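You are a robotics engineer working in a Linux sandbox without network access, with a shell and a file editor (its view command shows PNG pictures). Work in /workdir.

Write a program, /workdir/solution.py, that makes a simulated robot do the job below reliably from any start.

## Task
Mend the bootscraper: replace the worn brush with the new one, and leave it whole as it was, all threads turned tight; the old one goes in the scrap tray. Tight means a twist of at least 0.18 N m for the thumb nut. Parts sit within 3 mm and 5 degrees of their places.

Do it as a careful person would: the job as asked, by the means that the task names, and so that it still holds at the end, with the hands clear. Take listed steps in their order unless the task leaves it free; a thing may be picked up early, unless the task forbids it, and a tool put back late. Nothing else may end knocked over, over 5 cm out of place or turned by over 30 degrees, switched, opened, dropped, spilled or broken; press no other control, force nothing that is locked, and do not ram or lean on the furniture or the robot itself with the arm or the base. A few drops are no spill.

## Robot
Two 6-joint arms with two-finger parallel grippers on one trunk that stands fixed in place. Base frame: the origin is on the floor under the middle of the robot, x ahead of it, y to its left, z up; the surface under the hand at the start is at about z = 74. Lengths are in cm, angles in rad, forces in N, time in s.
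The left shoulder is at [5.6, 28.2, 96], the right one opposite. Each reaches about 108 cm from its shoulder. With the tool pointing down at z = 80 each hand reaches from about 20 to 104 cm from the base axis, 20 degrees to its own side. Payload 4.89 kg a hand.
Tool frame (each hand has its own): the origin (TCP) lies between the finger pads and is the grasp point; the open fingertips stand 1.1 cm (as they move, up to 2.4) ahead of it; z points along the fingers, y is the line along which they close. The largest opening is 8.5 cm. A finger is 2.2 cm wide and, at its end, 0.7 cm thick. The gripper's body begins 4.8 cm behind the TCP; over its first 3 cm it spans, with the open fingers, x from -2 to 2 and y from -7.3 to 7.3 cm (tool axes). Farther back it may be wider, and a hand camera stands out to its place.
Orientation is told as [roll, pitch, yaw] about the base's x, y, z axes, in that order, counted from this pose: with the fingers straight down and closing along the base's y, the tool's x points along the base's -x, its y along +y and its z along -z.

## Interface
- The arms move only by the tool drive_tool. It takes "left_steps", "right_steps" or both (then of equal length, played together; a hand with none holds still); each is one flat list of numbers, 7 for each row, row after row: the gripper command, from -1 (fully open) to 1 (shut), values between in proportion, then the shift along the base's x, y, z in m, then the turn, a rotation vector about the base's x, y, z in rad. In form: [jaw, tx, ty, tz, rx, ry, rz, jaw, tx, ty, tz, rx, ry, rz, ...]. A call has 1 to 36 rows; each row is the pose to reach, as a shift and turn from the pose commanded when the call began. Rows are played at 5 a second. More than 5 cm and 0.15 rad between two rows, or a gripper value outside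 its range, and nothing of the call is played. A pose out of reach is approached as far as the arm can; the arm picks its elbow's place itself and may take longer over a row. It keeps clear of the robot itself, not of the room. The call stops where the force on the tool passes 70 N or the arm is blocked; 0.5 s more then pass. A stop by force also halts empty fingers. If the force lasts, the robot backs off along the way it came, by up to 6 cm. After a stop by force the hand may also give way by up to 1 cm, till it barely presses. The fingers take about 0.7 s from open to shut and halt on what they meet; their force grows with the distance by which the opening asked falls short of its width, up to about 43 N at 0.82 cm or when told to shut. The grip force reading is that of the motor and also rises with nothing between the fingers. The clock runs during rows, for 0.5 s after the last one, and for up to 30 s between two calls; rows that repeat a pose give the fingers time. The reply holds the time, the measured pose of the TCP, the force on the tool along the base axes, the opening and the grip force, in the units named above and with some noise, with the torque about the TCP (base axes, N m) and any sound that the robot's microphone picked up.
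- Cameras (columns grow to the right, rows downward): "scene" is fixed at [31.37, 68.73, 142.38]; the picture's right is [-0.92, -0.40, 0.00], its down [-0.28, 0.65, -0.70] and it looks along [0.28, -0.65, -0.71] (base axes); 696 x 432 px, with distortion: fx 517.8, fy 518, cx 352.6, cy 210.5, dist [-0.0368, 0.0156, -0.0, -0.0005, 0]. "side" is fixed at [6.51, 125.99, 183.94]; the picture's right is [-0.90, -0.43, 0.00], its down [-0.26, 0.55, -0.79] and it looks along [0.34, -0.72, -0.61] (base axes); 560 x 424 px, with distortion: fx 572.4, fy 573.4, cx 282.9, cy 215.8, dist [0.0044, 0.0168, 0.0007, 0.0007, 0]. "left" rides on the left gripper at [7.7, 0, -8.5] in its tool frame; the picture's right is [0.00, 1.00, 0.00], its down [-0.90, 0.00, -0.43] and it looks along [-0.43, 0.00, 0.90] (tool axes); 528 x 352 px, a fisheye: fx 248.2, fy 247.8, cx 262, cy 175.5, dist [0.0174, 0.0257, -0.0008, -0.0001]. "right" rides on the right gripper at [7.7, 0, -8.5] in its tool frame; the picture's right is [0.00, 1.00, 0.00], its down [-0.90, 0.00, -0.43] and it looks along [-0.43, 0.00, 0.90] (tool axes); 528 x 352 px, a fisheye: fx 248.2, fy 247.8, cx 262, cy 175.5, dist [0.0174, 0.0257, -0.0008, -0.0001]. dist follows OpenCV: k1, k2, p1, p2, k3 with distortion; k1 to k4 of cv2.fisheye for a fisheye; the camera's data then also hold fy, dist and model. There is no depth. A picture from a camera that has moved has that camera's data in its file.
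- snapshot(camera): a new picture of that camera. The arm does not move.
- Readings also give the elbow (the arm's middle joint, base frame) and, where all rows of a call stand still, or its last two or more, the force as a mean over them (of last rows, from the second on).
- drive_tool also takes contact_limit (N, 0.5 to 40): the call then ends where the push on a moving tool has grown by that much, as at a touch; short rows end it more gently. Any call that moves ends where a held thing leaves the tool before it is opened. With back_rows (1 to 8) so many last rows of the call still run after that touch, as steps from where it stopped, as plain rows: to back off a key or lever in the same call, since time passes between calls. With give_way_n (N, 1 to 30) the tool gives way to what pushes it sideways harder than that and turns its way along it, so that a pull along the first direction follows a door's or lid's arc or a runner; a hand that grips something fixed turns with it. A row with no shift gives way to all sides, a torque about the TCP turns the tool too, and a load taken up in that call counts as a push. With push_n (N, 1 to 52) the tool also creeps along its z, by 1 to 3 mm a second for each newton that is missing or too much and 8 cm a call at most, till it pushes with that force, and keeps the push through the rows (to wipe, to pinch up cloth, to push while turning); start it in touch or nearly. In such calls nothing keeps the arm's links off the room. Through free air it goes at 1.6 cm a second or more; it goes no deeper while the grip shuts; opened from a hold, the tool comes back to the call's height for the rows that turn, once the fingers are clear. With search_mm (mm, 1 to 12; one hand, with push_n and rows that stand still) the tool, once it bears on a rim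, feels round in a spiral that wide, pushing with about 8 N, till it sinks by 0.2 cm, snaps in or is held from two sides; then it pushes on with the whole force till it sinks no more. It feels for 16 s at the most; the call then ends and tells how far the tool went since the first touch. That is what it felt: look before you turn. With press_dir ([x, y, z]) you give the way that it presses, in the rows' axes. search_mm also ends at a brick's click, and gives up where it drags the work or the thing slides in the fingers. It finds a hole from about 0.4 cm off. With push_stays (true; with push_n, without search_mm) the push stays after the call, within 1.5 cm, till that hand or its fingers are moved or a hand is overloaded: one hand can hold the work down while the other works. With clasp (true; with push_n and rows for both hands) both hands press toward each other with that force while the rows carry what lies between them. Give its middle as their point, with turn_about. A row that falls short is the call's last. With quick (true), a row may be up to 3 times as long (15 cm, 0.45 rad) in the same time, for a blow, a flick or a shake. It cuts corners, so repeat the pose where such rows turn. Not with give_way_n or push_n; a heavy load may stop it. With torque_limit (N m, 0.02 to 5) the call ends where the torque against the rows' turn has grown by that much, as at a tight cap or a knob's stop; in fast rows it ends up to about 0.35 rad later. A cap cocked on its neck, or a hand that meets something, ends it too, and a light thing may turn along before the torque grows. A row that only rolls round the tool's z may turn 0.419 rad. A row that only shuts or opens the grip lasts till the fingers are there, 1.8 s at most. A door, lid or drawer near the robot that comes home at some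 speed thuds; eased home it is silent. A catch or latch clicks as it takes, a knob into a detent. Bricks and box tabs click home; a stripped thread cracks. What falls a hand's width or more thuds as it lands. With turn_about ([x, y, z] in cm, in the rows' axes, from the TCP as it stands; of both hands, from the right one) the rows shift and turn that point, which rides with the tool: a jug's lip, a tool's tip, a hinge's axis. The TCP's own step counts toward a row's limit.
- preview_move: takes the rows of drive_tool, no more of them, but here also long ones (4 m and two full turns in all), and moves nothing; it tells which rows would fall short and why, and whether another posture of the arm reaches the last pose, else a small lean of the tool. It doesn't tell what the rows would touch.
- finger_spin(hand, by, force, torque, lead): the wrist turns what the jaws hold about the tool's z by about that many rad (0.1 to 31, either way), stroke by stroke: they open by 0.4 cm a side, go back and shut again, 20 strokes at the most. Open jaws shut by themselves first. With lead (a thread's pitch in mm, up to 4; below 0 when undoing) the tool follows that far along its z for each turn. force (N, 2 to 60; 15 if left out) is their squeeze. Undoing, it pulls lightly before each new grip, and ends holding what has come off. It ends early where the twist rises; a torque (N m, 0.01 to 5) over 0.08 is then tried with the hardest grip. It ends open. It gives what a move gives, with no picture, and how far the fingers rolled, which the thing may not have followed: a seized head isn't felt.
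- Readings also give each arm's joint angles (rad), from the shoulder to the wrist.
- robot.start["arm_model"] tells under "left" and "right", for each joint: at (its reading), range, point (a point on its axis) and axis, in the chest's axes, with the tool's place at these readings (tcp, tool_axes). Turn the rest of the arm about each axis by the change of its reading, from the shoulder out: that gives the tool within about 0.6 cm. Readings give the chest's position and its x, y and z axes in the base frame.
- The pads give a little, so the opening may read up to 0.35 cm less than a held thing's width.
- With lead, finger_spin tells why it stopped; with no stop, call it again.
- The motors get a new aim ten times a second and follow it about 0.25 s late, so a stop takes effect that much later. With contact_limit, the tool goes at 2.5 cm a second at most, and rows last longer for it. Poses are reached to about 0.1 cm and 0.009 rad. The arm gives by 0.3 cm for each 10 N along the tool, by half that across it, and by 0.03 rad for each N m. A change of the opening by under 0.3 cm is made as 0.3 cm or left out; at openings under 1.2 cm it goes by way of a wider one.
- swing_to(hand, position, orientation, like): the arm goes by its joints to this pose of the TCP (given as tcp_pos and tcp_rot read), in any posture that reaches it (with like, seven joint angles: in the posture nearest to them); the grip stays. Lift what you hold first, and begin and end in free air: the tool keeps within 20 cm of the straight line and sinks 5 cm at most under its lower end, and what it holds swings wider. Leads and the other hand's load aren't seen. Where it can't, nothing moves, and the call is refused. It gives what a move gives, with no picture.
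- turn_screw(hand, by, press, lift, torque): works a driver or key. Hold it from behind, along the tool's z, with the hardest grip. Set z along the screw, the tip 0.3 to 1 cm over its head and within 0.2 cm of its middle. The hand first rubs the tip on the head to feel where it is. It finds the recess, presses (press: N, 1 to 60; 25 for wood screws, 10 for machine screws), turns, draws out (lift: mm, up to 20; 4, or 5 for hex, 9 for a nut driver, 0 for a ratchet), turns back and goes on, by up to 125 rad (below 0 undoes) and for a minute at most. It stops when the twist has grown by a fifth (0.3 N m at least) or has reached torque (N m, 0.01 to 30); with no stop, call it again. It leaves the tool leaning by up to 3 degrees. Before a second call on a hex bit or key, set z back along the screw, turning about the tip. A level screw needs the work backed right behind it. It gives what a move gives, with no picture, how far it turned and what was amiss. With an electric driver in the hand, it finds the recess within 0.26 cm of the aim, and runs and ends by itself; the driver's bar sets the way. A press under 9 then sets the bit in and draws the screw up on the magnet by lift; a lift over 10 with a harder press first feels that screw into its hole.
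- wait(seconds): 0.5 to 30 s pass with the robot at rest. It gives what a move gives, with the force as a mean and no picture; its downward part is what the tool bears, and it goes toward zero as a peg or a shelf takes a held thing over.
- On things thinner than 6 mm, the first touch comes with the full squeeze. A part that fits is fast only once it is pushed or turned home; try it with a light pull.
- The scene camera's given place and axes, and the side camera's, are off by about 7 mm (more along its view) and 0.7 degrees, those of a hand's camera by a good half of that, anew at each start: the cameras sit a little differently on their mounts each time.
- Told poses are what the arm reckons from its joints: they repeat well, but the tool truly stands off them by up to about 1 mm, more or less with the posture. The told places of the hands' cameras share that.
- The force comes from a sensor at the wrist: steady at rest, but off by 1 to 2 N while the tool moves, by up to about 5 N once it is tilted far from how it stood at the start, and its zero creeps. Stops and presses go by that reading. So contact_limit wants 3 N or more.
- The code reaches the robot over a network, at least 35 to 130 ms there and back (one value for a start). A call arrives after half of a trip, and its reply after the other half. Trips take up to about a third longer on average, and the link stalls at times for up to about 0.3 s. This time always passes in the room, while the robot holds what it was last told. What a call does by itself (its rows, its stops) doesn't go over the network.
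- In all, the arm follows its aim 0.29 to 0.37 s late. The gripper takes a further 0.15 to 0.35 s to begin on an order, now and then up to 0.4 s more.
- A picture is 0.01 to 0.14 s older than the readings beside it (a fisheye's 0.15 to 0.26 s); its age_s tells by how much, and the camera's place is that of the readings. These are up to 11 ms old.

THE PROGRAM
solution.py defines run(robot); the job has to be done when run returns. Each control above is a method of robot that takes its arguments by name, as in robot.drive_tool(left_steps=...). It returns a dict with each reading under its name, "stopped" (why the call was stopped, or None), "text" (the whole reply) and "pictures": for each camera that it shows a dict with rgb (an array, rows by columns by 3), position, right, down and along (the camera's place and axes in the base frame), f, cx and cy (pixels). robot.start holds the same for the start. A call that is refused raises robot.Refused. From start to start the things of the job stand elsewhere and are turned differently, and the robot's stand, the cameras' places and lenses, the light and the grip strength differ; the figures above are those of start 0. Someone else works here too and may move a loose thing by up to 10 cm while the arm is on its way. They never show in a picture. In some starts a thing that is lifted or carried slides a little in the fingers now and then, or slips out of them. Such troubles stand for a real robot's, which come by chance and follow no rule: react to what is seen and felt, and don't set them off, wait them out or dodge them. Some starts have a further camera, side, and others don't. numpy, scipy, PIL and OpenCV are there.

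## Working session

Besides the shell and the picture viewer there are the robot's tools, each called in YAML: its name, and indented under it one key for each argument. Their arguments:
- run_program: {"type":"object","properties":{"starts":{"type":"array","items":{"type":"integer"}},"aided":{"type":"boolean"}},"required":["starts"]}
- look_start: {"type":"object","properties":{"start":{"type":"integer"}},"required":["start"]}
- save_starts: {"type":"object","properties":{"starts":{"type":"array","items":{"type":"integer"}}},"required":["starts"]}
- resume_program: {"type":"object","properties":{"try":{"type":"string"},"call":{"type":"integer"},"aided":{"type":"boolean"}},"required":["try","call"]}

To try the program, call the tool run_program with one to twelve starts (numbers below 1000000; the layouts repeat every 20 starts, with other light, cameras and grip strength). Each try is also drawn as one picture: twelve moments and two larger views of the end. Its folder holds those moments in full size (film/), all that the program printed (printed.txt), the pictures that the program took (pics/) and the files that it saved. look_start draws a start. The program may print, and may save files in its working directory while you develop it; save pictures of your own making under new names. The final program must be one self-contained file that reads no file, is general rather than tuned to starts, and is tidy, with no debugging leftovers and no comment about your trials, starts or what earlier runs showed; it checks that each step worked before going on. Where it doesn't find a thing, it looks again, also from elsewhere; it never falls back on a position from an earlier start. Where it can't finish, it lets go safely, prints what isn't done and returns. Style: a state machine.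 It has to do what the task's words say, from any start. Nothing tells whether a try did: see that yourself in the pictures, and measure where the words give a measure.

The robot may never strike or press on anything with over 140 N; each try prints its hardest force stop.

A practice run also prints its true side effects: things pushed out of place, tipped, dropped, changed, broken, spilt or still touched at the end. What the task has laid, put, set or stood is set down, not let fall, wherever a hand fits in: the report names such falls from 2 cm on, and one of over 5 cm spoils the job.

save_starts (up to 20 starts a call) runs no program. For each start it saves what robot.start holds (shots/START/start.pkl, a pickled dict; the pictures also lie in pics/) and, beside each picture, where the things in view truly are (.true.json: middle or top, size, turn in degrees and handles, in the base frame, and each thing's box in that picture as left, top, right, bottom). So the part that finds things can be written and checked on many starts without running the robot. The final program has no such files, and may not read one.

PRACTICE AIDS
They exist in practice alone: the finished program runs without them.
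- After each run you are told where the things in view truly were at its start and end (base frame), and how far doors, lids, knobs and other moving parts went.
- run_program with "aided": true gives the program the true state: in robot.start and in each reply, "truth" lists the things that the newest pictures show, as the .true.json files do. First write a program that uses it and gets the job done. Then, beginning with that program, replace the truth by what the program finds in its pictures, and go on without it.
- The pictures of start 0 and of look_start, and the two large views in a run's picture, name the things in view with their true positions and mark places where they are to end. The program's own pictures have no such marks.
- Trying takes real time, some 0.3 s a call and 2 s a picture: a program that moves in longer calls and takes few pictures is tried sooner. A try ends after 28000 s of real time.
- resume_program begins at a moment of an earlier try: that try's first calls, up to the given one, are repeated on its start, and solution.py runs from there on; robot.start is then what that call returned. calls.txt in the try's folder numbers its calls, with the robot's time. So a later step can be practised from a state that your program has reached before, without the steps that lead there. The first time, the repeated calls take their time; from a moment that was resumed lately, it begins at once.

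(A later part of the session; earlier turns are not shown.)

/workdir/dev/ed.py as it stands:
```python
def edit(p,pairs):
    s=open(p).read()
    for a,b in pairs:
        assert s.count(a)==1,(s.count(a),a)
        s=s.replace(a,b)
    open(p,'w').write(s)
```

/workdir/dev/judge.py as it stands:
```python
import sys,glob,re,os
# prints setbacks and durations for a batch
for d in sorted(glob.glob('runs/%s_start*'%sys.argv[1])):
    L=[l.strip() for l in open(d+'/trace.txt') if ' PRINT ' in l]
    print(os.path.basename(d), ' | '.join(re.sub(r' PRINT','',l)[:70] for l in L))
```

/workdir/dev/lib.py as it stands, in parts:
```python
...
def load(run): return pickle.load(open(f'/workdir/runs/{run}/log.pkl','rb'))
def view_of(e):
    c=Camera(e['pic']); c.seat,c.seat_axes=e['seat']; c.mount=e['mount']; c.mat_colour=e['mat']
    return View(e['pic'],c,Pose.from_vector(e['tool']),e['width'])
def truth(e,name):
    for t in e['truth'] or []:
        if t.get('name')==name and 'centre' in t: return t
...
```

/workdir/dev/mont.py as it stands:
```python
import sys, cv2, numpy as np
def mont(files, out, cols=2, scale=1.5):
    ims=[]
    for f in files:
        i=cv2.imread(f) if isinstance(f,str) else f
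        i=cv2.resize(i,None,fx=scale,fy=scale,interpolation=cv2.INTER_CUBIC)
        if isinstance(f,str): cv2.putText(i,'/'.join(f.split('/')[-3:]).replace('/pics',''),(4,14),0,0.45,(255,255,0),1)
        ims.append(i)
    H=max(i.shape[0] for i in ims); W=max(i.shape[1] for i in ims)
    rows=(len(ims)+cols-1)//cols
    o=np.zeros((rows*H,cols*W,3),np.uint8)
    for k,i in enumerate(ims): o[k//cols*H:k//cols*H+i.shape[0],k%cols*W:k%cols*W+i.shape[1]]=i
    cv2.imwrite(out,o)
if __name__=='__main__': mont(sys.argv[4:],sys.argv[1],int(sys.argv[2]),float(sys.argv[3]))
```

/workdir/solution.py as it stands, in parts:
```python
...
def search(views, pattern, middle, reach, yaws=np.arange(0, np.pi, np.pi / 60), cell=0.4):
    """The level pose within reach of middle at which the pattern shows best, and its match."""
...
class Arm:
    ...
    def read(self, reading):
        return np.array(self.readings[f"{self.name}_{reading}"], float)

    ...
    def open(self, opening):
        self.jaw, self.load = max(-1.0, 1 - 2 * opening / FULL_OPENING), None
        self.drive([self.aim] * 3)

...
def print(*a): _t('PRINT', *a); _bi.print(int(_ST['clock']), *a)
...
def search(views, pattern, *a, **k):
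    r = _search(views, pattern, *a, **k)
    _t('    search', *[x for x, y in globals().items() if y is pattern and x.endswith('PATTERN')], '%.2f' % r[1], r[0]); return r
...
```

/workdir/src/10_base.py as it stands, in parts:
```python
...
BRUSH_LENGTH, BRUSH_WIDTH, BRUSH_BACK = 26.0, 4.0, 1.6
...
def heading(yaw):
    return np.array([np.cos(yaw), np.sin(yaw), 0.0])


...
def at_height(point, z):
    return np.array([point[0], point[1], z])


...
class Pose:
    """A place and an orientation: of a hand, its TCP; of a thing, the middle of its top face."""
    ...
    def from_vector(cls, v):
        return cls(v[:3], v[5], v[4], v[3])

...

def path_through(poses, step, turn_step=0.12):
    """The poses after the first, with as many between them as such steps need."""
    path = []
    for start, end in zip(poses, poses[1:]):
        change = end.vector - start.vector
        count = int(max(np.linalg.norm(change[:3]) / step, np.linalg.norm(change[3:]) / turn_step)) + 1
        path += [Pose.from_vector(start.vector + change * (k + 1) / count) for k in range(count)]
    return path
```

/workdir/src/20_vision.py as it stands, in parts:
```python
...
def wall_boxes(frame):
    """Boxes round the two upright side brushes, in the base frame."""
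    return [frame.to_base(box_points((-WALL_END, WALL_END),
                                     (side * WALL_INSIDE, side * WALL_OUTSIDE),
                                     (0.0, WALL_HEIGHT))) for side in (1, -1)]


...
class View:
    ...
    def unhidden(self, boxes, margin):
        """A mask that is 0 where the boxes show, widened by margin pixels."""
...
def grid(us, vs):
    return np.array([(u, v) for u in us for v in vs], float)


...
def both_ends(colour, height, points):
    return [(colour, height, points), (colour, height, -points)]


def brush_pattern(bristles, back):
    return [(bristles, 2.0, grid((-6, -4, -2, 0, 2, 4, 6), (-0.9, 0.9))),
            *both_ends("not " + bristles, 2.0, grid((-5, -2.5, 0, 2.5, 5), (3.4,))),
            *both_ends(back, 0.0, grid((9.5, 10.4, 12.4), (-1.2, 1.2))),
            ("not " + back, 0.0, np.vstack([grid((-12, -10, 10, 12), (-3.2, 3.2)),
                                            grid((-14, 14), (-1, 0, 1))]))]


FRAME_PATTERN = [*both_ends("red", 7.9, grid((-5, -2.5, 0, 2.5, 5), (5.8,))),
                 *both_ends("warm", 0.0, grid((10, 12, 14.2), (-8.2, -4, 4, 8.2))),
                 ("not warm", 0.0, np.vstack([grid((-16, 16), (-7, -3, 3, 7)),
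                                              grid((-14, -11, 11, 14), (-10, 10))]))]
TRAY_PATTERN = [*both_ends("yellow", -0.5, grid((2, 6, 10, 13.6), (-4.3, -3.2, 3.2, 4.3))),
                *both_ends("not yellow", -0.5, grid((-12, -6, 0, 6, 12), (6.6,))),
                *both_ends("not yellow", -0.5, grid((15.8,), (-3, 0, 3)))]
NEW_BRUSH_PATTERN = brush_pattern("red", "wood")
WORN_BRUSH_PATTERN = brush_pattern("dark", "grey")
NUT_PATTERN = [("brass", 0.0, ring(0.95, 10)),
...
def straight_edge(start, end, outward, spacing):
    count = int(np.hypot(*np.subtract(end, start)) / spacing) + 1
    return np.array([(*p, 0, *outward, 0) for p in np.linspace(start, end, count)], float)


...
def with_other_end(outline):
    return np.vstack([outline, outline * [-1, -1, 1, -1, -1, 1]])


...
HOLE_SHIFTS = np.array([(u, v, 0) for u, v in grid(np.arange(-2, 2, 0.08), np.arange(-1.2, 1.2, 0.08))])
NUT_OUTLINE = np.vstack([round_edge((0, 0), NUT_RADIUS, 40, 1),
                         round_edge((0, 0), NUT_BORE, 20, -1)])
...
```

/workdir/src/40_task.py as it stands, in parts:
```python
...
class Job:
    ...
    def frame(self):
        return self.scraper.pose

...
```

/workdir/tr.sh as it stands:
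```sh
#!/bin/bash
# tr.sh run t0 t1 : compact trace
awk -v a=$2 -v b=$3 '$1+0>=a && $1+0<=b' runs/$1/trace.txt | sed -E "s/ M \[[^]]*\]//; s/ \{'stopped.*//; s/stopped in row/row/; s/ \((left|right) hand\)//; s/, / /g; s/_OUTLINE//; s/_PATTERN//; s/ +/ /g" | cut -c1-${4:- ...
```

```bash
cd /workdir && ./tr.sh 021_start115 415 520 190 | head -90
```

```text
 417.8 #156 drive r 10 co6 [47.04 -31.36 81.01] [0.002 0.0 0.349] F [0.2 -0.1 0.6] w 5.64 0.0 
 418.9 look 42 right [47.04 -31.36 81.01 | 0.1 0.0 20.00]
 418.9 best END 1.00 n1 [44.52 -32.33 76.20 | 0.1 -0.1 19.89] moved [-0.01 -0.01 0.10 | 0.1 0.0 0.08]
 422.1 #159 drive r 12 co5 [47.04 -31.41 77.09] [0.002 0.0 0.349] F [0.1 0.0 0.7] w 5.64 0.1 
 423.8 #160 drive r 3 [47.03 -31.42 77.1] [0.004 0.0 0.349] F [-0.5 0.1 2.3] w 4.0 41.8 
 427.7 #161 drive r 16 co8 [47.01 -31.43 82.82] [0.002 0.004 0.349] F [0.2 0.4 -1.1] w 4.0 41.7 
 428.8 TRUTH new brush [55.3 -28.5 82.3] 20.0 0
 428.8 look 43 right [47.01 -31.43 82.80 | 0.1 0.2 20.00]
 428.8 best END 0.87 n16 [44.44 -32.25 81.92 | 0.1 -1.0 19.99] moved [-0.03 0.10 0.01 | -0.0 -1.1 0.00]
 428.8 best END 0.89 n8 [44.44 -32.25 81.92 | 0.1 -1.0 19.99] moved [-0.02 -0.06 0.01 | -0.0 -1.1 -0.00]
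 428.8 hold [8.81 0.10 -0.65 | 0.0 -1.2 -0.00]
 428.8 > carry_brush right new brush [60.68 -2.98 78.20 | -0.0 -0.0 94.16]
 433.6 #164 drive r 15 co6 [51.34 -34.53 82.73] [0.0 0.017 0.995] F [-0.4 0.3 -0.4] w 4.0 41.9 
 434.7 TRUTH new brush [56.1 -27.2 82.0] 57.0 1
 434.7 look 44 right [51.34 -34.54 82.72 | 0.0 1.0 57.01]
 434.7 best END 0.79 n16 [49.78 -36.77 81.90 | 0.0 -0.7 57.02] moved [-0.01 0.10 0.03 | 0.0 -0.4 0.02]
 434.7 best END 0.85 n8 [49.78 -36.77 81.90 | 0.0 -0.7 57.02] moved [-0.01 0.02 0.03 | 0.0 -0.5 0.01]
 434.7 best END 0.86 n8 [49.78 -36.77 81.90 | 0.6 -0.6 56.94] moved [0.22 -0.14 -0.47 | -13.8 -0.4 0.03]
 434.7 best END 0.78 n8 [49.77 -36.78 81.92 | -1.1 -0.8 57.13] moved [0.22 0.08 -0.41 | 13.3 -0.6 -0.01]
 434.7 best END 0.57 n8 [49.77 -36.70 81.75 | 23.7 0.2 57.31] moved [0.52 -0.57 -1.09 | -7.8 0.6 0.01]
 434.7 best END 0.56 n8 [49.84 -36.79 81.81 | -24.7 1.0 56.22] moved [0.49 0.53 -0.94 | 6.8 1.5 -0.01]
 434.7 best END 0.34 n8 [49.45 -37.20 83.13 | 46.1 -1.1 56.00] moved [0.17 -0.25 -0.36 | -2.6 -1.3 0.01]
 434.7 best END 0.44 n8 [49.47 -37.12 83.01 | -45.0 -2.9 60.06] moved [0.17 0.21 -0.21 | 3.7 -4.1 -0.00]
 434.7 best END 0.48 n8 [49.62 -39.24 82.54 | 61.1 -0.7 56.09] moved [-0.25 0.58 0.26 | -1.9 -1.0 -0.00]
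 434.7 best END 0.35 n8 [49.20 -37.29 83.23 | -59.6 -0.4 57.34] moved [0.20 0.36 -0.17 | 3.4 -0.4 -0.00]
 434.7 hold [8.79 0.10 -0.53 | 0.0 -1.7 0.01]
 445.5 #167 drive r 15 co6 [62.51 -26.98 82.72] [0.0 0.028 1.646] F [-0.2 0.0 -0.1] w 4.0 43.2 
 446.6 TRUTH new brush [61.8 -18.4 81.3] 94.0 0
 446.6 look 45 right [62.51 -26.99 82.72 | 0.0 1.7 94.19]
 446.6 best END 1.00 n1 [62.64 -29.86 81.01 | -0.0 0.1 94.20] moved [-0.14 0.08 -0.92 | -0.0 0.1 0.01]
 446.6 hold [8.68 0.08 -1.47 | -0.0 -1.6 0.01]
 451.6 #170 drive r 15 co6 [61.81 -16.92 83.53] [0.0 0.03 1.644] F [0.9 -0.4 0.4] w 2.44 1.3 row 12: the held thing left the tool
 451.6 PRINT fit_new_brush: the right hand lost what it held
 453.5 #171 drive r 3 [61.82 -16.93 83.53] [0.0 0.03 1.644] F [0.7 -0.6 0.6] w 3.96 0.0 
 453.5 >> look_at_new_brush
 453.5 > locate_frame right
 453.5 > find right scraper
 454.8 #172 drive r 3 [61.82 -16.93 89.53] [0.0 0.03 1.644] F [0.8 0.5 -0.4] w 3.96 0.0 
 456.5 #173 drive r 5 [60.96 -6.98 99.01] [0.002 0.002 1.642] F [0.1 -0.2 0.7] w 8.52 0.0 
 457.5 TRUTH new brush [58.4 -9.2 79.2] 95.0 66
 457.5 look 46 right [60.95 -6.97 99.02 | 0.1 0.0 94.19]
 457.5 search FRAME 0.86 [60.68 -2.98 76.60 | 0.0 0.0 93.00]
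 457.5 best BOARD 0.94 n1 [60.74 -2.92 76.60 | -0.0 -0.0 94.08] moved [0.06 -0.06 0.00 | -0.0 -0.0 1.08]
 459.0 #176 drive r 3 [60.87 -5.21 91.48] [0.002 0.002 1.644] F [0.5 0.1 1.1] w 8.52 0.0 
 460.0 look 47 right [60.89 -5.22 91.50 | 0.1 0.0 94.19]
 460.0 best BOARD 0.94 n1 [60.71 -2.97 76.60 | 0.0 0.0 -85.93] moved [0.05 -0.03 0.00 | -0.0 0.0 -0.01]
 460.0 > find right new brush
 461.7 #179 drive r 4 [61.38 -12.36 99.01] [0.002 0.0 1.642] F [0.0 0.4 0.7] w 8.52 0.1 
 462.7 look 48 right [61.38 -12.34 99.00 | 0.1 0.0 94.08]
 462.7 search NEW_BRUSH 0.64 [58.69 -9.12 77.20 | 0.0 0.0 96.00]
 463.9 #182 drive r 2 [61.38 -12.34 99.0] [0.002 0.0 1.642] F [-0.3 0.5 0.6] w 8.52 0.0 
 465.0 look 49 right [61.38 -12.34 99.00 | 0.1 0.0 94.08]
 465.0 search NEW_BRUSH 0.77 [67.89 -1.52 77.20 | 0.0 0.0 87.00]
 466.6 #185 drive r 4 [67.69 -5.48 98.98] [0.0 -0.003 1.518] F [0.1 -0.1 0.1] w 8.52 0.1 
 467.7 look 50 right [67.68 -5.51 98.97 | 0.0 -0.2 87.09]
 467.7 search NEW_BRUSH 0.70 [67.09 -1.52 77.20 | 0.0 0.0 93.00]
 469.3 #188 drive r 4 [67.29 -5.53 89.5] [-0.002 0.0 1.623] F [0.4 0.4 1.4] w 8.52 0.1 
 470.4 look 51 right [67.29 -5.54 89.52 | -0.2 0.0 92.99]
 470.4 best END 0.33 n14 [67.86 -13.90 81.02 | -0.0 0.0 93.76] moved [-0.90 -0.11 3.82 | -0.0 0.0 0.76]
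 470.4 best END 0.51 n8 [67.34 -13.98 76.59 | 0.0 0.0 93.03] moved [-0.15 0.01 -0.61 | 0.0 0.0 0.03]
 470.4 best END 0.46 n8 [67.20 -15.47 73.31 | 13.5 -0.2 94.24] moved [-0.44 -1.00 -4.41 | -0.8 0.1 1.25]
 470.4 best END 0.61 n8 [67.73 -12.99 80.47 | -7.3 0.2 93.74] moved [0.09 -0.68 2.68 | 7.0 0.0 0.77]
 470.4 best END 0.49 n8 [67.43 -13.33 79.59 | 32.4 0.1 92.84] moved [0.09 0.54 0.98 | 0.9 -0.0 -0.18]
 470.4 best END 0.57 n8 [67.44 -13.49 78.67 | -37.6 0.4 93.50] moved [0.01 -0.38 0.49 | -6.1 0.1 0.63]
 470.4 best END 0.49 n8 [68.05 -12.97 75.49 | 47.6 1.0 91.70] moved [0.10 -2.41 -1.95 | -1.0 -0.3 -1.62]
 470.4 best END 0.48 n8 [66.73 -14.56 77.48 | -48.1 0.2 93.20] moved [0.02 0.16 -0.11 | 0.6 -0.0 0.28]
 470.4 best END 0.52 n8 [67.92 -12.93 77.93 | 64.4 -0.5 93.33] moved [0.22 -0.90 -0.51 | 1.4 0.1 0.61]
 470.4 best END 0.58 n8 [67.14 -14.19 82.46 | -63.8 0.9 93.86] moved [0.37 -4.16 1.89 | -0.8 -0.4 1.16]
 478.0 #191 drive r 14 [57.12 -8.57 106.04] [0.005 0.002 0.077] F [0.4 0.5 0.3] w 8.52 0.0 
 479.1 look 52 right [57.12 -8.57 106.02 | 0.2 0.1 4.53]
 479.1 search NEW_BRUSH 0.76 [68.29 -1.52 77.20 | 0.0 0.0 99.00]
 482.9 #194 drive r 15 [68.9 -5.45 98.91] [0.002 0.005 1.726] F [-0.4 0.4 1.1] w 8.52 0.1 
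 484.0 look 53 right [68.91 -5.45 98.93 | 0.1 0.2 98.89]
 484.0 search NEW_BRUSH 0.60 [64.29 -6.72 77.20 | 0.0 0.0 69.00]
 486.0 #197 drive r 6 [62.82 -10.5 89.51] [0.002 -0.002 1.204] F [0.7 -0.2 1.3] w 8.52 0.2 
 487.1 look 54 right [62.83 -10.48 89.51 | 0.1 -0.1 68.98]
 487.1 best END 0.23 n14 [60.71 -16.68 74.86 | 0.0 0.0 67.94] moved [0.92 -0.22 -2.34 | 0.0 0.0 -1.06]
 487.1 best END 0.59 n8 [58.17 -19.01 73.69 | -0.1 -0.0 67.40] moved [-0.32 0.27 -3.51 | -0.1 -0.0 -1.60]
 487.1 best END 0.56 n8 [58.66 -19.04 77.17 | 15.2 0.1 69.42] moved [-0.10 -0.14 -0.72 | 0.9 0.2 0.37]
 487.1 best END 0.48 n8 [58.23 -18.85 74.79 | -18.0 -0.2 68.15] moved [-0.23 0.83 -2.49 | -3.7 0.0 -0.87]
 487.1 best END 0.43 n8 [62.15 -16.04 78.12 | 33.8 -0.7 70.46] moved [0.11 0.32 0.57 | 2.3 0.2 1.59]
 487.1 best END 0.48 n8 [58.49 -18.78 78.69 | -33.4 -0.8 68.18] moved [0.16 -0.50 0.93 | -1.9 -0.3 -1.13]
 487.1 best END 0.48 n8 [62.32 -16.03 75.65 | 49.1 -0.7 69.93] moved [0.26 -1.43 -0.99 | 0.4 0.2 1.17]
 487.1 best END 0.52 n8 [58.53 -19.00 77.44 | -52.3 0.3 69.37] moved [-0.03 0.31 -0.18 | -3.6 -0.1 0.48]
 487.1 best END 0.48 n8 [61.92 -16.19 79.17 | 67.0 -0.7 69.79] moved [-0.03 1.93 0.89 | 4.0 0.4 1.02]
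 487.1 best END 0.45 n8 [58.58 -18.78 78.35 | -62.5 0.0 69.02] moved [0.20 -0.80 0.38 | 0.5 0.0 0.05]
 494.6 #200 drive r 12 [50.96 -29.99 105.97] [-0.002 0.0 0.002] F [0.6 0.8 0.0] w 8.52 0.1 
 495.7 look 55 right [50.96 -29.97 105.96 | -0.1 0.0 0.17]
 495.7 search NEW_BRUSH 0.78 [57.80 -8.80 77.20 | 0.0 0.0 105.00]
 499.9 #203 drive r 17 [58.85 -12.66 99.02] [-0.003 0.003 1.834] F [-0.2 -0.4 0.8] w 8.52 0.0 
```

```bash
cd /workdir/dev && cat shw.py lib.py && python3 shw.py 3 021_start115:45,46,47,48,52,55
```

```text
from lib import *
ims=[]
for a in sys.argv[2:]:
    run,ii=a.split(':'); L=load(run)
    for i in ii.split(','):
        im=np.asarray(L[int(i)]['pic']['rgb'])[...,::-1].astype(np.uint8).copy(); im=cv2.resize(im,None,fx=1.4,fy=1.4,interpolation=cv2.INTER_CUBIC); cv2.putText(im,'%s %s'%(run,i),(4,14),0,.5,(0,255,0),1); ims.append(im)
mont(ims,'/workdir/v/a.png',int(sys.argv[1]),1)
import sys,glob,time,pickle; sys.path.insert(0,'/workdir/dev')
from mont import mont
for f in sorted(glob.glob("/workdir/src/*.py"))[:int(__import__("os").environ.get("N",9))]: exec(compile(open(f).read(),f,'exec'))
np.set_printoptions(precision=2,suppress=True,linewidth=200)
Pose.__repr__=lambda p:'[%.2f %.2f %.2f | %.1f %.1f %.2f]' % (*p.origin, *np.degrees([p.roll, p.pitch, p.yaw]))
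def load(run): return pickle.load(open(f'/workdir/runs/{run}/log.pkl','rb'))
def view_of(e):
    c=Camera(e['pic']); c.seat,c.seat_axes=e['seat']; c.mount=e['mount']; c.mat_colour=e['mat']
    return View(e['pic'],c,Pose.from_vector(e['tool']),e['width'])
def truth(e,name):
    for t in e['truth'] or []:
        if t.get('name')==name and 'centre' in t: return t
def tpose(t):
    dz={'scraper frame':2.0,'new brush':1.6,'worn brush':1.6,'thumb nut':1.6,'scrap tray':2.6}[t['name']]
    return Pose([*t['centre'][:2],t['foot_top_z'][0]+dz],np.radians(t['yaw']))
def err(p,t):
    q=tpose(t); return np.r_[p.origin-q.origin,np.degrees(wrap(2*(p.yaw-q.yaw))/2)]
def draw(v,outline=None,pose=None,sc=2,more=()):
    im=cv2.resize((v.rgb*(0.6+0.4*v.clear[...,None]))[...,::-1].astype(np.uint8),None,fx=sc,fy=sc,interpolation=cv2.INTER_CUBIC)
    for (o,p),col in zip(([(outline,pose)] if outline is not None else [])+list(more),[(255,255,0),(255,0,255),(0,255,0)]):
        for x,y in v.project(p.to_base(o[:,:3])):
            if abs(x)<2000 and abs(y)<2000: cv2.circle(im,(int((x+.5)*sc),int((y+.5)*sc)),1,col,-1)
    return im
```

View /workdir/v/a.png

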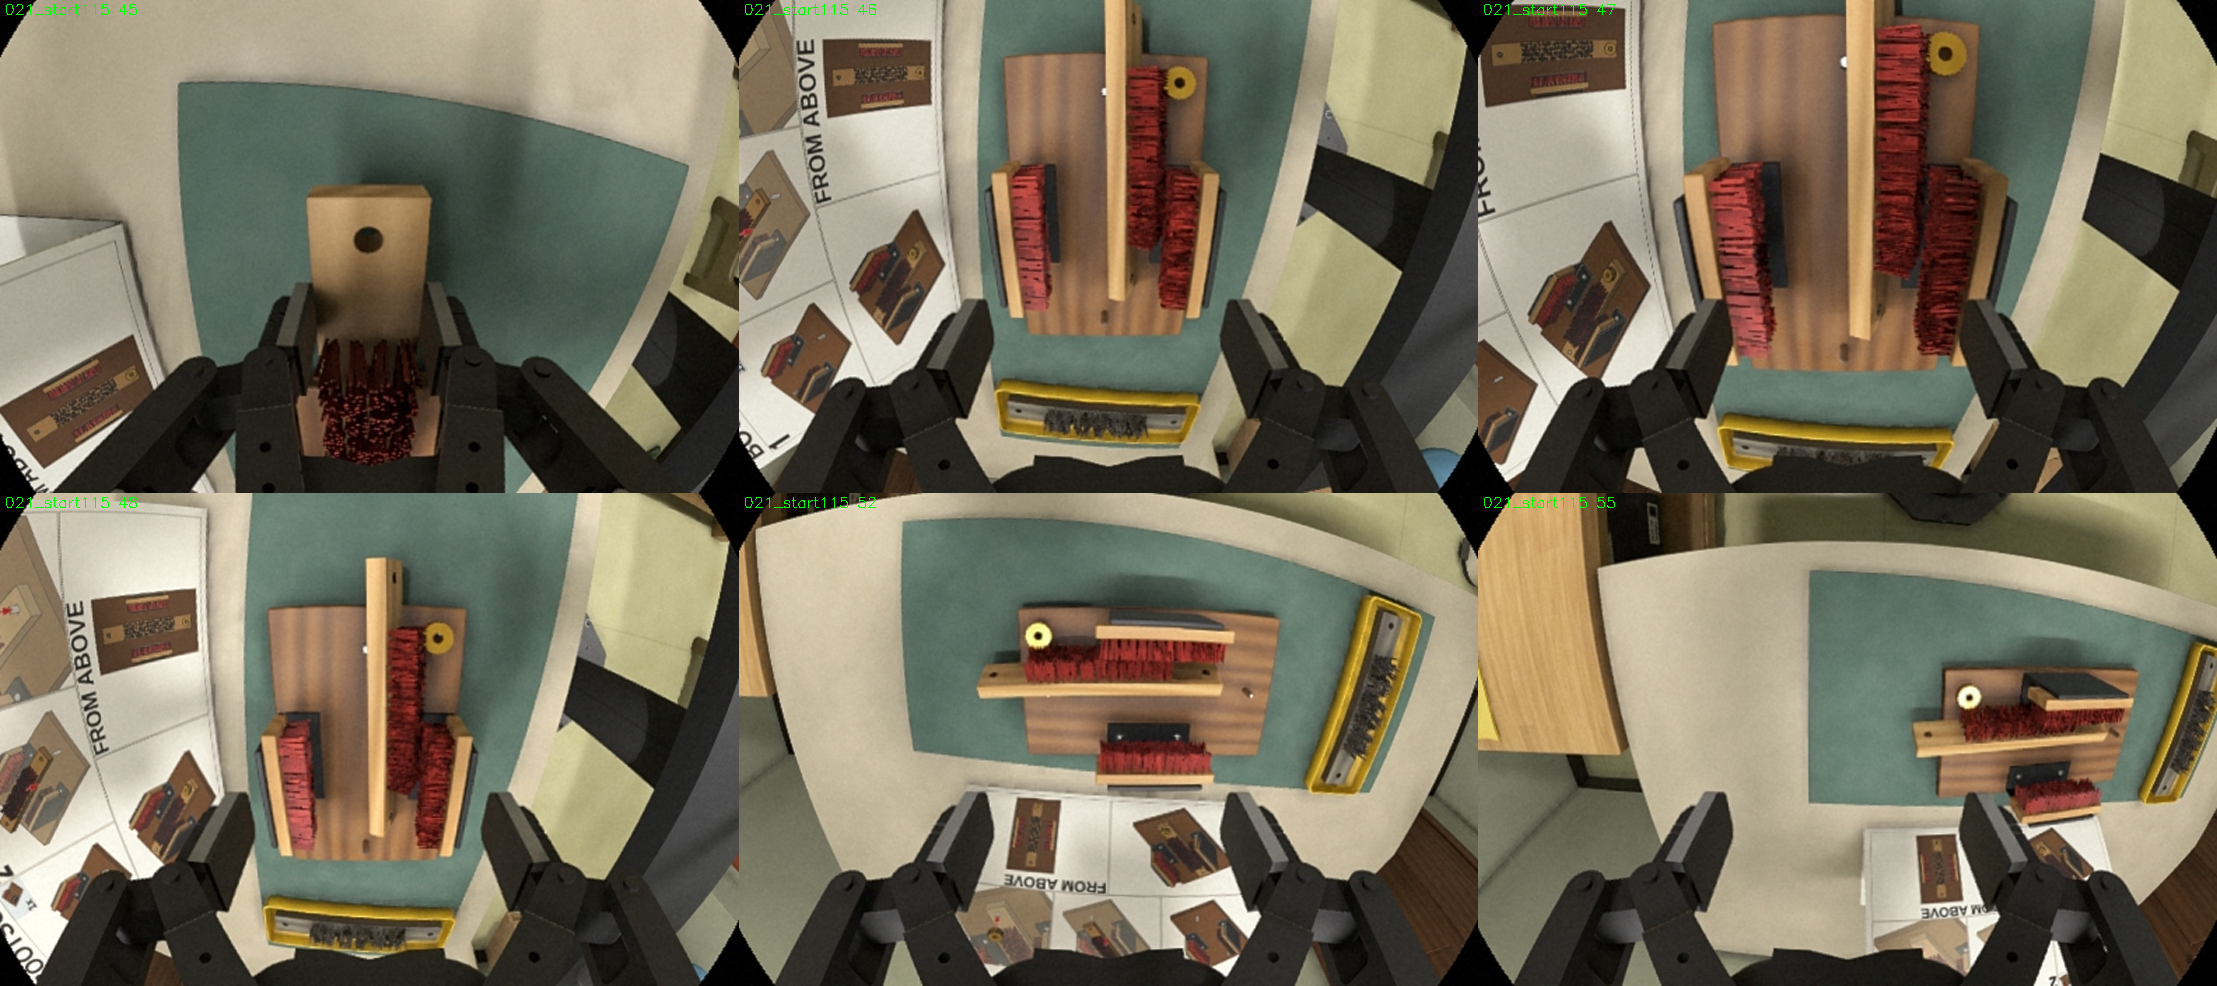

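```bash
cd /workdir && cat > dev/holds.py <<'E'
import sys,glob,re,os
import numpy as np
tot=0
for d in sorted(glob.glob('runs/0*_start*')):
    b=int(os.path.basename(d)[:3])
    if b<int(sys.argv[1]) or not os.path.exists(d+'/trace.txt'): continue
    if 'INJECT' in open(d+'/solution.py').read() or '_PLAN' in open(d+'/solution.py').read(): continue
    seqs=[];cur=None
    for l in open(d+'/trace.txt'):
        m=re.search(r'> pick_brush (\w+) (\w+)',l)
        if m: cur=[m.group(2)]; seqs.append(cur)
        if re.search(r'> (carry_nut)',l): cur=['nut']; seqs.append(cur)
        m=re.search(r'  hold \[(\S+) (\S+) (\S+) \| (\S+) (\S+) ',l)
        if m and cur is not None: cur.append((float(m.group(1)),float(m.group(3)),float(m.group(5))))
        if 'lost what' in l and cur is not None: cur.append('LOST')
    tot+=1
    for s in seqs:
        h=np.array([x for x in s[1:] if x!='LOST'])
        ev='LOST' in s
        if ev or (len(h)>1 and (np.ptp(h[:,0])>0.5 or np.ptp(h[:,1])>0.5 or np.ptp(h[:,2])>4.5)):
            print(os.path.basename(d),s[0],' '.join(x if x=='LOST' else '(%.1f %.1f %.0f)'%x for x in s[1:]))
print(tot)
E
python3 dev/holds.py 13
```

```text
013_start11 worn (8.8 -0.6 -1) (8.8 -0.8 -0) (8.8 -0.8 -1) (8.8 -0.7 -1) (8.8 -0.7 -1) (8.9 -1.4 3) (8.9 -1.4 4) (8.9 -1.4 3)
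013_start11 new (8.8 -0.8 -1) (8.8 -0.8 -0) (8.8 -1.0 0) (8.8 -0.9 0) (8.8 -0.9 0) LOST
013_start6 worn (8.9 -0.8 -1) (8.9 -0.8 -1) (8.9 -0.8 -1) (8.8 -0.8 -1) (8.9 -0.8 -1) (8.9 -0.8 -0) (8.9 -0.7 -1) (8.9 -1.2 2)
013_start9 new (8.8 -1.0 0) (8.8 -1.1 1) (8.8 -1.0 0) LOST
013_start9 new (8.7 -0.8 -0) (8.7 -0.8 -0) (8.7 -0.9 -0) (8.7 -0.8 -0) (8.7 -0.9 0) (8.7 -1.4 1) (8.7 -1.5 2) (8.7 -1.5 2)
013_start9 nut LOST
015_start13 worn (8.8 -0.7 -1) (8.8 -0.8 -0) (8.8 -0.8 -0) (8.8 -0.7 -1) (8.9 -1.6 4) (8.9 -1.6 4)
015_start15 worn (8.8 -0.7 -1) (8.8 -0.8 -1) (8.8 -0.8 -1) LOST
015_start15 worn (8.8 -0.8 -1) (8.8 -0.9 -0) (8.8 -0.9 -0) (8.8 -0.8 -1) (8.8 -0.9 -0) (8.8 -0.9 -1) (8.8 -0.9 -0) (8.9 -1.8 5)
015_start16 worn (8.9 -0.8 -0) LOST
016_start13 new (8.8 -0.8 -1) (8.8 -0.9 -0) (8.8 -1.0 -0) (8.8 -1.0 -0) LOST
016_start28 worn (8.8 -0.6 -1) (8.8 -0.7 -1) (8.8 -0.7 -1) (8.8 -0.6 -1) (8.8 -0.5 -2) (8.8 -1.1 2) (8.8 -1.1 2) (8.8 -1.0 1)
016_start30 new (8.8 -0.7 -1) (8.8 -0.8 -0) (8.8 -0.8 -0) LOST
016_start35 new (8.8 -1.0 -0) (8.8 -1.1 0) (8.8 -1.2 0) (8.8 -1.1 0) (8.8 -1.0 -0) (8.8 -1.4 2) (8.8 -1.5 3) (8.8 -1.4 2)
016_start36 new (8.8 -1.0 0) LOST
016_start38 worn (8.8 -0.7 -1) (8.8 -0.7 -1) (8.8 -0.7 -1) (8.8 -0.7 -1) (8.8 -0.6 -1) (8.8 -0.8 -1) (8.8 -1.4 4) (8.8 -1.5 4) (8.9 -1.5 4)
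016_start38 new (8.8 -0.8 -0) (8.8 -0.8 -0) (8.8 -0.8 -0) (8.8 -0.8 -1) (8.8 -0.8 -1) (8.8 -0.9 -0) (8.8 -1.6 1) (8.8 -1.8 2) (8.8 -1.7 2)
018_start102 new (8.8 -0.7 -1) LOST
018_start103 worn (8.8 -0.7 -1) (8.8 -0.8 -1) (8.8 -0.8 -0) (8.9 -1.3 2)
018_start107 new (8.7 -0.8 -1) (8.7 -0.7 -1) (8.7 -0.7 -1) (8.7 -0.7 -1) (8.8 -1.4 3) (8.8 -1.4 3) (8.8 -1.6 4) (8.8 -1.5 4)
018_start108 worn (8.8 -0.8 -1) (8.8 -0.8 -1) (8.8 -0.8 -1) (8.8 -0.7 -1) LOST
018_start109 worn (8.8 -0.9 -0) (8.8 -1.7 2) (8.8 -1.7 2) (8.8 -1.6 1) (8.8 -1.6 1) (8.8 -2.1 4) (8.8 -2.2 4) (8.8 -2.0 4)
018_start110 new (8.7 -0.6 -1) (8.7 -0.6 -1) (8.8 -0.8 -0) (8.8 -0.8 -0) (8.8 -0.8 -0) (8.7 -1.5 2) (8.8 -1.6 4) (8.8 -1.7 4)
020_start102 nut LOST
020_start103 worn (8.8 -0.6 -1) (8.8 -0.7 -1) (8.8 -0.7 -1) (8.8 -0.7 -1) (9.5 -2.4 5) (9.5 -2.4 5) (9.6 -2.6 6) (9.6 -2.6 5) (9.6 -2.5 5)
021_start114 worn (8.8 -0.7 -1) (8.8 -0.8 -0) (8.8 -0.7 -0) (8.8 -0.7 -1) (8.8 -0.7 -0) (8.8 -0.7 -1) (8.9 -1.4 4) (8.9 -1.3 3)
021_start115 new (8.8 -0.7 -1) (8.8 -0.5 -2) (8.7 -1.5 -2) LOST
021_start117 worn (8.8 -0.8 -1) (8.8 -0.9 -0) (8.8 -0.8 -1) (8.8 -0.8 -0) (8.8 -1.1 1) (8.8 -1.5 4) (8.9 -1.5 4) (8.9 -1.5 4)
021_start121 new (8.8 -0.7 -1) (8.8 -0.8 -0) (8.8 -1.5 2) (8.8 -1.6 2)
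021_start122 nut LOST
53
```

```bash
cd /workdir
grep -h "TRUTH.*brush" runs/019_start111/trace.txt | tail -2; grep -h "TRUTH.*brush" runs/017_start41/trace.txt | tail -2;  grep -h "TRUTH.*brush" runs/017_start43/trace.txt | tail -2; grep -h "TRUTH.*brush" runs/019_start100/trace.txt | tail -2; cd dev; python3 shw.py 3 019_start111:29,31 017_start41:58 017_start43:37,39 019_start100:106
```

```text
 365.8      TRUTH worn brush [66.0, -9.5, 82.3] -85.0 0
 382.9      TRUTH worn brush [67.7, 1.4, 78.6] -92.0 95
 489.8      TRUTH new brush [59.8, -24.0, 78.6] 83.0 95
 489.8      TRUTH worn brush [60.8, 13.4, 77.0] 0.0 0
 439.0      TRUTH worn brush [54.3, 9.7, 88.8] -140.0 2
 449.9      TRUTH worn brush [53.4, 13.8, 76.6] -172.0 95
 906.9      TRUTH new brush [57.4, -9.3, 85.9] -96.0 17
 921.8      TRUTH new brush [54.8, -8.2, 79.3] -98.0 61
```

View /workdir/v/a.png

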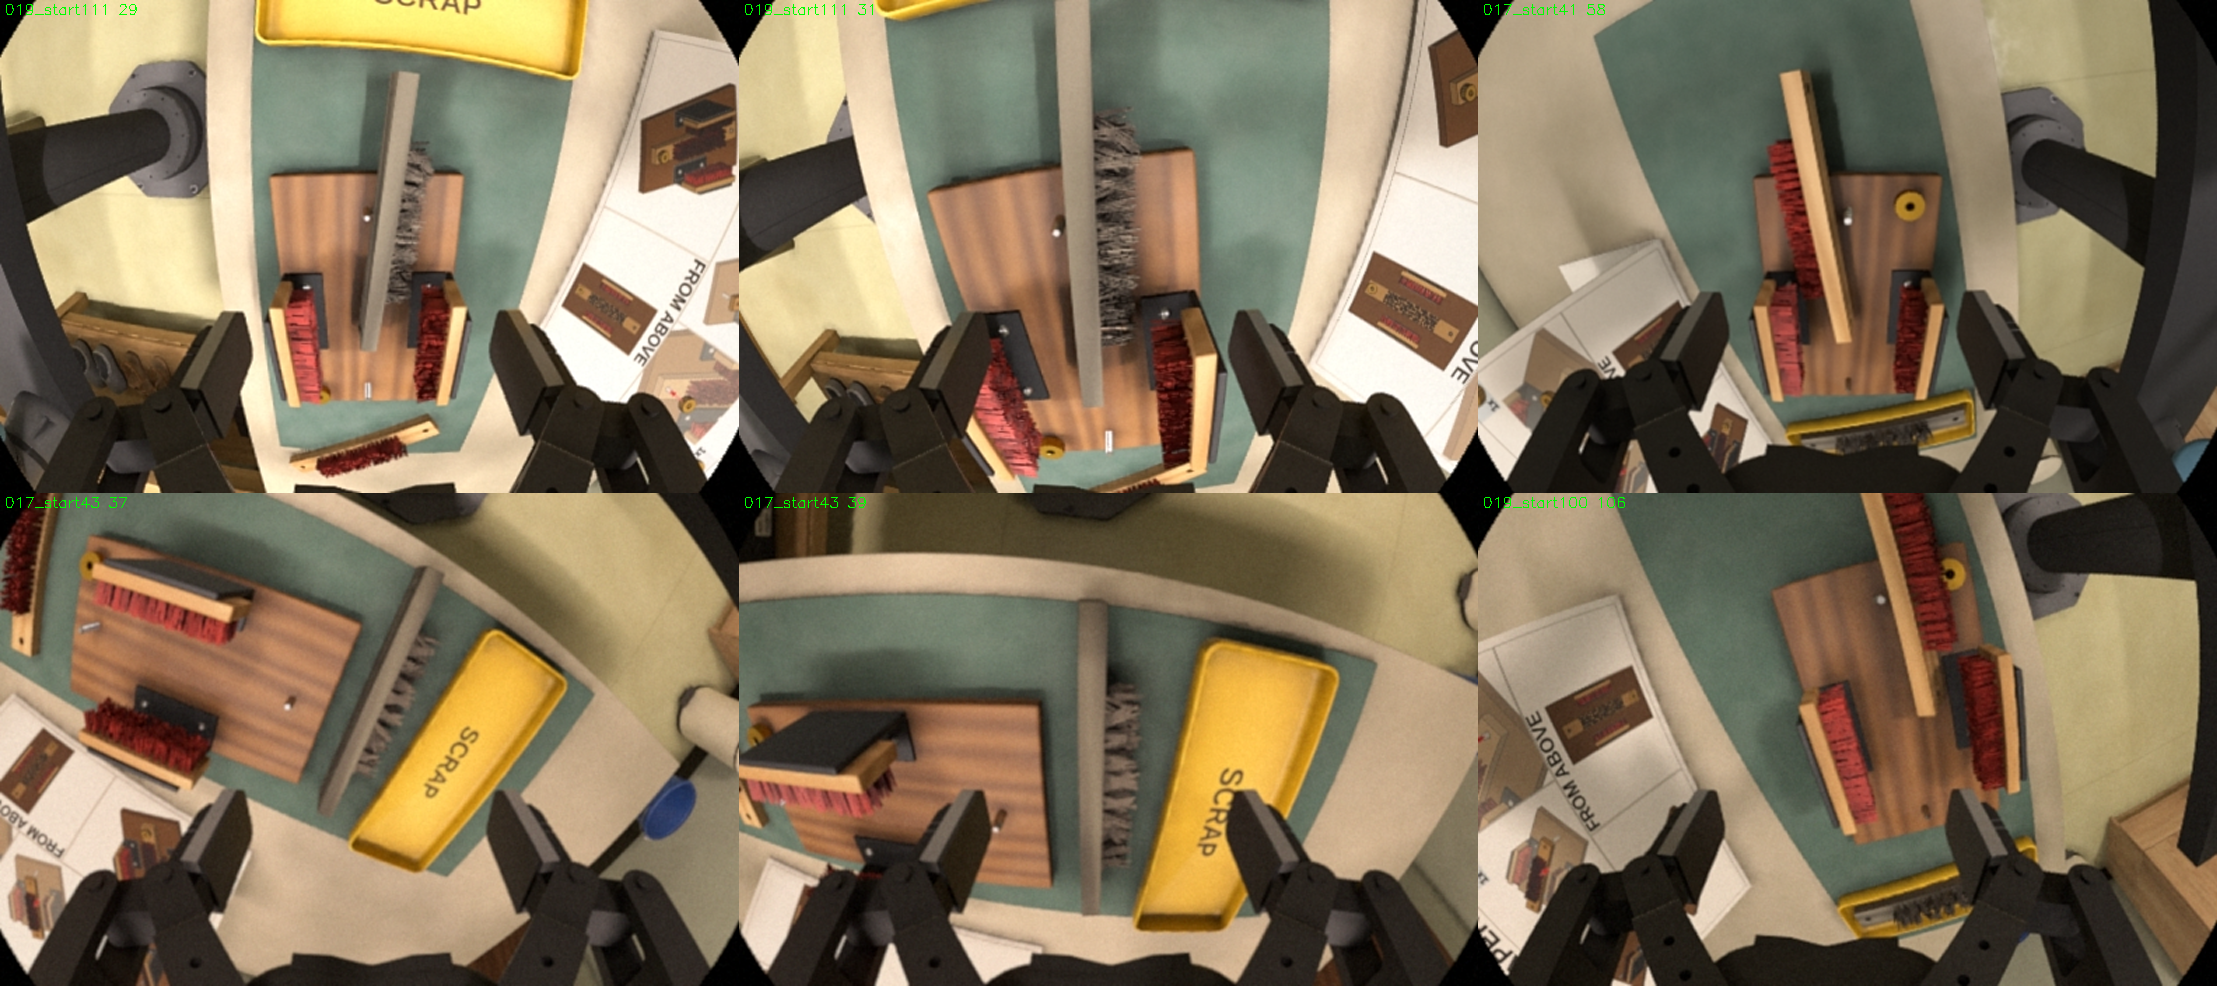

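```bash
cd /workdir && cp -r src dev/src_v3 && python3 - <<'E'
import sys; sys.path.insert(0,'dev')
from ed import edit
edit('src/10_base.py',[
('''def path_through(''','''def on_its_side(brush):
    return abs(brush.roll) > 0.9


def flank(brush):
    """The upper flank of a rolled brush, in the brush's own frame."""
    side = np.sign(brush.roll)
    return Pose([0, side * BRUSH_WIDTH / 2, -BRUSH_BACK / 2], roll=-side * np.pi / 2)


def path_through(''')])
edit('src/20_vision.py',[
('''def brush_pattern(bristles, back):
    return [(bristles, 2.0, grid((-6, -4, -2, 0, 2, 4, 6), (-0.9, 0.9))),
            *both_ends("not " + bristles, 2.0, grid((-5, -2.5, 0, 2.5, 5), (3.4,))),
            *both_ends(back, 0.0, grid((9.5, 10.4, 12.4), (-1.2, 1.2))),
            ("not " + back, 0.0, np.vstack([grid((-12, -10, 10, 12), (-3.2, 3.2)),
                                            grid((-14, 14), (-1, 0, 1))]))]
''','''def brush_pattern(bristles, back):
    return [(bristles, 2.0, grid((-6, -4, -2, 0, 2, 4, 6), (-0.9, 0.9))),
            *both_ends("not " + bristles, 2.0, grid((-5, -2.5, 0, 2.5, 5), (3.4,))),
            *both_ends(back, 0.0, grid((9.5, 10.4, 12.4), (-1.2, 1.2))),
            ("not " + back, 0.0, np.vstack([grid((-12, -10, 10, 12), (-3.2, 3.2)),
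                                            grid((-14, 14), (-1, 0, 1))]))]


def flank_pattern(bristles, back, side):
    """A brush that is rolled onto one side or the other."""
    return [(bristles, 2.0, grid((-6, -4, -2, 0, 2, 4, 6), (-1.5 * side, -2.3 * side))),
            ("not " + bristles, 2.0, grid((-11, -9, 9, 11), (-2.6 * side,))),
            (back, 2.4, grid((-5, -2.5, 0, 2.5, 5), (0,))),
            *both_ends(back, 2.4, grid((8, 9.5, 11, 12.2), (0,))),
            ("not " + back, 2.4, grid((-12, -8, -4, 0, 4, 8, 12), (2.0 * side,))),
            ("not " + back, 2.4, grid((-14.2, 14.2), (0,)))]
'''),
('''NUT_OUTLINE = ''','''FLANK_EDGES = with_other_end(np.vstack([straight_edge((13, -0.5), (13, 0.5), (1, 0), 0.05),
                                        straight_edge((0.2, 0.8), (12.6, 0.8), (0, 1), 0.4),
                                        straight_edge((0.2, -0.8), (12.6, -0.8), (0, -1), 0.4)]))
FLANK_OUTLINE = np.vstack([FLANK_EDGES, FLANK_EDGES[np.abs(FLANK_EDGES[:, 0]) > 8] - [0, 0, BRUSH_WIDTH, 0, 0, 0]])
NUT_OUTLINE = '''),
])
E
cat > dev/f1.py <<'E'
from lib import *
cases=[('021_start115','new brush',[46,48,52,55]),('019_start111','worn brush',[29,30,31]),('017_start41','new brush',[58,59]),('017_start43','worn brush',[37,38,39]),('019_start100','new brush',[104,105,106]),('018_start108','worn brush',[28,29])]
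for run,name,ii in cases:
    L=load(run)
    for i in ii:
        e=L[i]; v=view_of(e); t=truth(e,name)
        v.clear*=v.unhidden(wall_boxes(Pose.from_vector(e['frame'])),0)
        cols=('red','wood') if name[0]=='n' else ('dark','grey')
        fc=('red','wood') if name[0]=='n' else ('grey','grey')
        mid=at_height(v.tool.origin+4*heading(v.tool.yaw),77.2)
        print(run,i,v.tool.origin,t and (t['centre'],t['yaw'],t.get('tilt')))
        for nm,p in (('up',brush_pattern(*cols)),('s+',flank_pattern(*fc,1)),('s-',flank_pattern(*fc,-1))):
            t0=time.time(); pose,sc=search([v],p,mid,24); print('    ',nm,'%.2f'%sc,pose,'%.1fs'%(time.time()-t0))
E
cd dev && python3 f1.py
```

```text
021_start115 46 [60.95 -6.97 99.02] ([58.4, -9.2, 79.2], 95.0, 66)
     up 0.62 [58.66 -10.18 77.20 | 0.0 0.0 96.00] 0.0s
     s+ 0.58 [66.66 -3.38 77.20 | 0.0 0.0 96.00] 0.0s
     s- 0.93 [60.26 -8.58 77.20 | 0.0 0.0 93.00] 0.0s
021_start115 48 [ 61.38 -12.34  99.  ] ([58.4, -9.2, 79.2], 95.0, 66)
     up 0.63 [58.70 -8.75 77.20 | 0.0 0.0 96.00] 0.0s
     s+ 0.55 [65.90 -3.95 77.20 | 0.0 0.0 90.00] 0.0s
     s- 0.98 [60.30 -8.35 77.20 | 0.0 0.0 93.00] 0.0s
021_start115 52 [ 57.12  -8.57 106.02] ([58.4, -9.2, 79.2], 95.0, 66)
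     up 0.65 [58.31 -10.65 77.20 | 0.0 0.0 105.00] 0.0s
     s+ 0.64 [64.71 -3.05 77.20 | 0.0 0.0 93.00] 0.0s
     s- 0.87 [60.71 -8.65 77.20 | 0.0 0.0 96.00] 0.0s
021_start115 55 [ 50.96 -29.97 105.96] ([58.4, -9.2, 79.2], 95.0, 66)
     up 0.63 [57.36 -9.16 77.20 | 0.0 0.0 111.00] 0.0s
     s+ 0.52 [56.16 -9.56 77.20 | 0.0 0.0 114.00] 0.0s
     s- 0.90 [60.56 -7.96 77.20 | 0.0 0.0 96.00] 0.0s
019_start111 29 [64.79  4.94 99.01] ([67.7, 1.4, 78.6], -92.0, 95)
     up 0.72 [67.12 1.75 77.20 | 0.0 0.0 87.00] 0.0s
     s+ 0.97 [66.32 0.95 77.20 | 0.0 0.0 87.00] 0.0s
     s- 0.85 [67.12 0.95 77.20 | 0.0 0.0 87.00] 0.0s
019_start111 30 [67.35  7.8  99.  ] ([67.7, 1.4, 78.6], -92.0, 95)
     up 0.69 [66.77 -2.19 77.20 | 0.0 0.0 81.00] 0.0s
     s+ 0.98 [66.37 1.01 77.20 | 0.0 0.0 87.00] 0.0s
     s- 0.84 [67.17 0.61 77.20 | 0.0 0.0 87.00] 0.0s
019_start111 31 [68.11  2.19 89.5 ] ([67.7, 1.4, 78.6], -92.0, 95)
     up 0.71 [67.90 2.60 77.20 | 0.0 0.0 90.00] 0.1s
     s+ 0.89 [66.70 0.20 77.20 | 0.0 0.0 87.00] 0.1s
     s- 0.77 [67.10 -0.20 77.20 | 0.0 0.0 87.00] 0.1s
017_start41 58 [ 55.76 -27.29  99.  ] ([59.8, -24.0, 78.6], 83.0, 95)
     up 0.65 [60.43 -23.83 77.20 | 0.0 0.0 84.00] 0.0s
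     s+ 0.97 [58.83 -23.43 77.20 | 0.0 0.0 84.00] 0.0s
     s- 0.54 [63.23 -24.23 77.20 | 0.0 0.0 60.00] 0.0s
017_start41 59 [ 55.76 -27.29  99.  ] ([59.8, -24.0, 78.6], 83.0, 95)
     up 0.65 [60.43 -23.83 77.20 | 0.0 0.0 84.00] 0.0s
     s+ 0.97 [58.83 -23.43 77.20 | 0.0 0.0 84.00] 0.0s
     s- 0.54 [63.23 -24.23 77.20 | 0.0 0.0 60.00] 0.0s
017_start43 37 [50.93 10.73 99.03] ([53.4, 13.8, 76.6], -172.0, 95)
     up 0.73 [50.38 12.75 77.20 | 0.0 0.0 9.00] 0.0s
     s+ 0.76 [52.78 13.15 77.20 | 0.0 0.0 6.00] 0.0s
     s- 0.95 [52.78 12.35 77.20 | 0.0 0.0 9.00] 0.0s
017_start43 38 [47.7  12.72 98.96] ([53.4, 13.8, 76.6], -172.0, 95)
     up 0.69 [50.48 13.54 77.20 | 0.0 0.0 9.00] 0.0s
     s+ 0.76 [48.48 13.54 77.20 | 0.0 0.0 9.00] 0.0s
     s- 0.96 [52.08 12.74 77.20 | 0.0 0.0 6.00] 0.0s
017_start43 39 [46.88 12.86 89.52] ([53.4, 13.8, 76.6], -172.0, 95)
     up 0.76 [49.63 13.89 77.20 | 0.0 0.0 6.00] 0.0s
     s+ 0.74 [50.03 13.89 77.20 | 0.0 0.0 3.00] 0.0s
     s- 0.84 [51.63 12.69 77.20 | 0.0 0.0 9.00] 0.0s
019_start100 104 [ 56.95 -13.42  99.  ] ([54.8, -8.2, 79.3], -98.0, 61)
     up 0.70 [53.85 -8.25 77.20 | 0.0 0.0 90.00] 0.0s
     s+ 0.56 [53.85 0.15 77.20 | 0.0 0.0 105.00] 0.0s
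     s- 0.99 [57.05 -7.85 77.20 | 0.0 0.0 81.00] 0.0s
019_start100 105 [ 56.95 -13.42  99.  ] ([54.8, -8.2, 79.3], -98.0, 61)
     up 0.70 [53.85 -8.25 77.20 | 0.0 0.0 90.00] 0.0s
     s+ 0.56 [53.85 0.15 77.20 | 0.0 0.0 105.00] 0.0s
     s- 0.98 [56.65 -7.85 77.20 | 0.0 0.0 81.00] 0.0s
019_start100 106 [64.23 -1.46 99.  ] ([54.8, -8.2, 79.3], -98.0, 61)
     up 0.71 [54.25 -7.00 77.20 | 0.0 0.0 78.00] 0.0s
     s+ 0.54 [66.25 4.20 77.20 | 0.0 0.0 84.00] 0.0s
     s- 0.68 [56.65 -7.80 77.20 | 0.0 0.0 81.00] 0.0s
018_start108 28 [50.79 -6.2  81.54] None
     up 0.60 [40.38 -1.00 77.20 | 0.0 0.0 159.00] 0.0s
     s+ 0.55 [51.58 -8.20 77.20 | 0.0 0.0 174.00] 0.0s
     s- 0.55 [45.98 -8.60 77.20 | 0.0 0.0 9.00] 0.0s
018_start108 29 [50.77 -6.2  82.79] None
     up 0.61 [45.96 -3.40 77.20 | 0.0 0.0 138.00] 0.0s
     s+ 0.54 [47.96 -5.40 77.20 | 0.0 0.0 132.00] 0.0s
     s- 0.57 [47.16 -9.40 77.20 | 0.0 0.0 3.00] 0.0s
```

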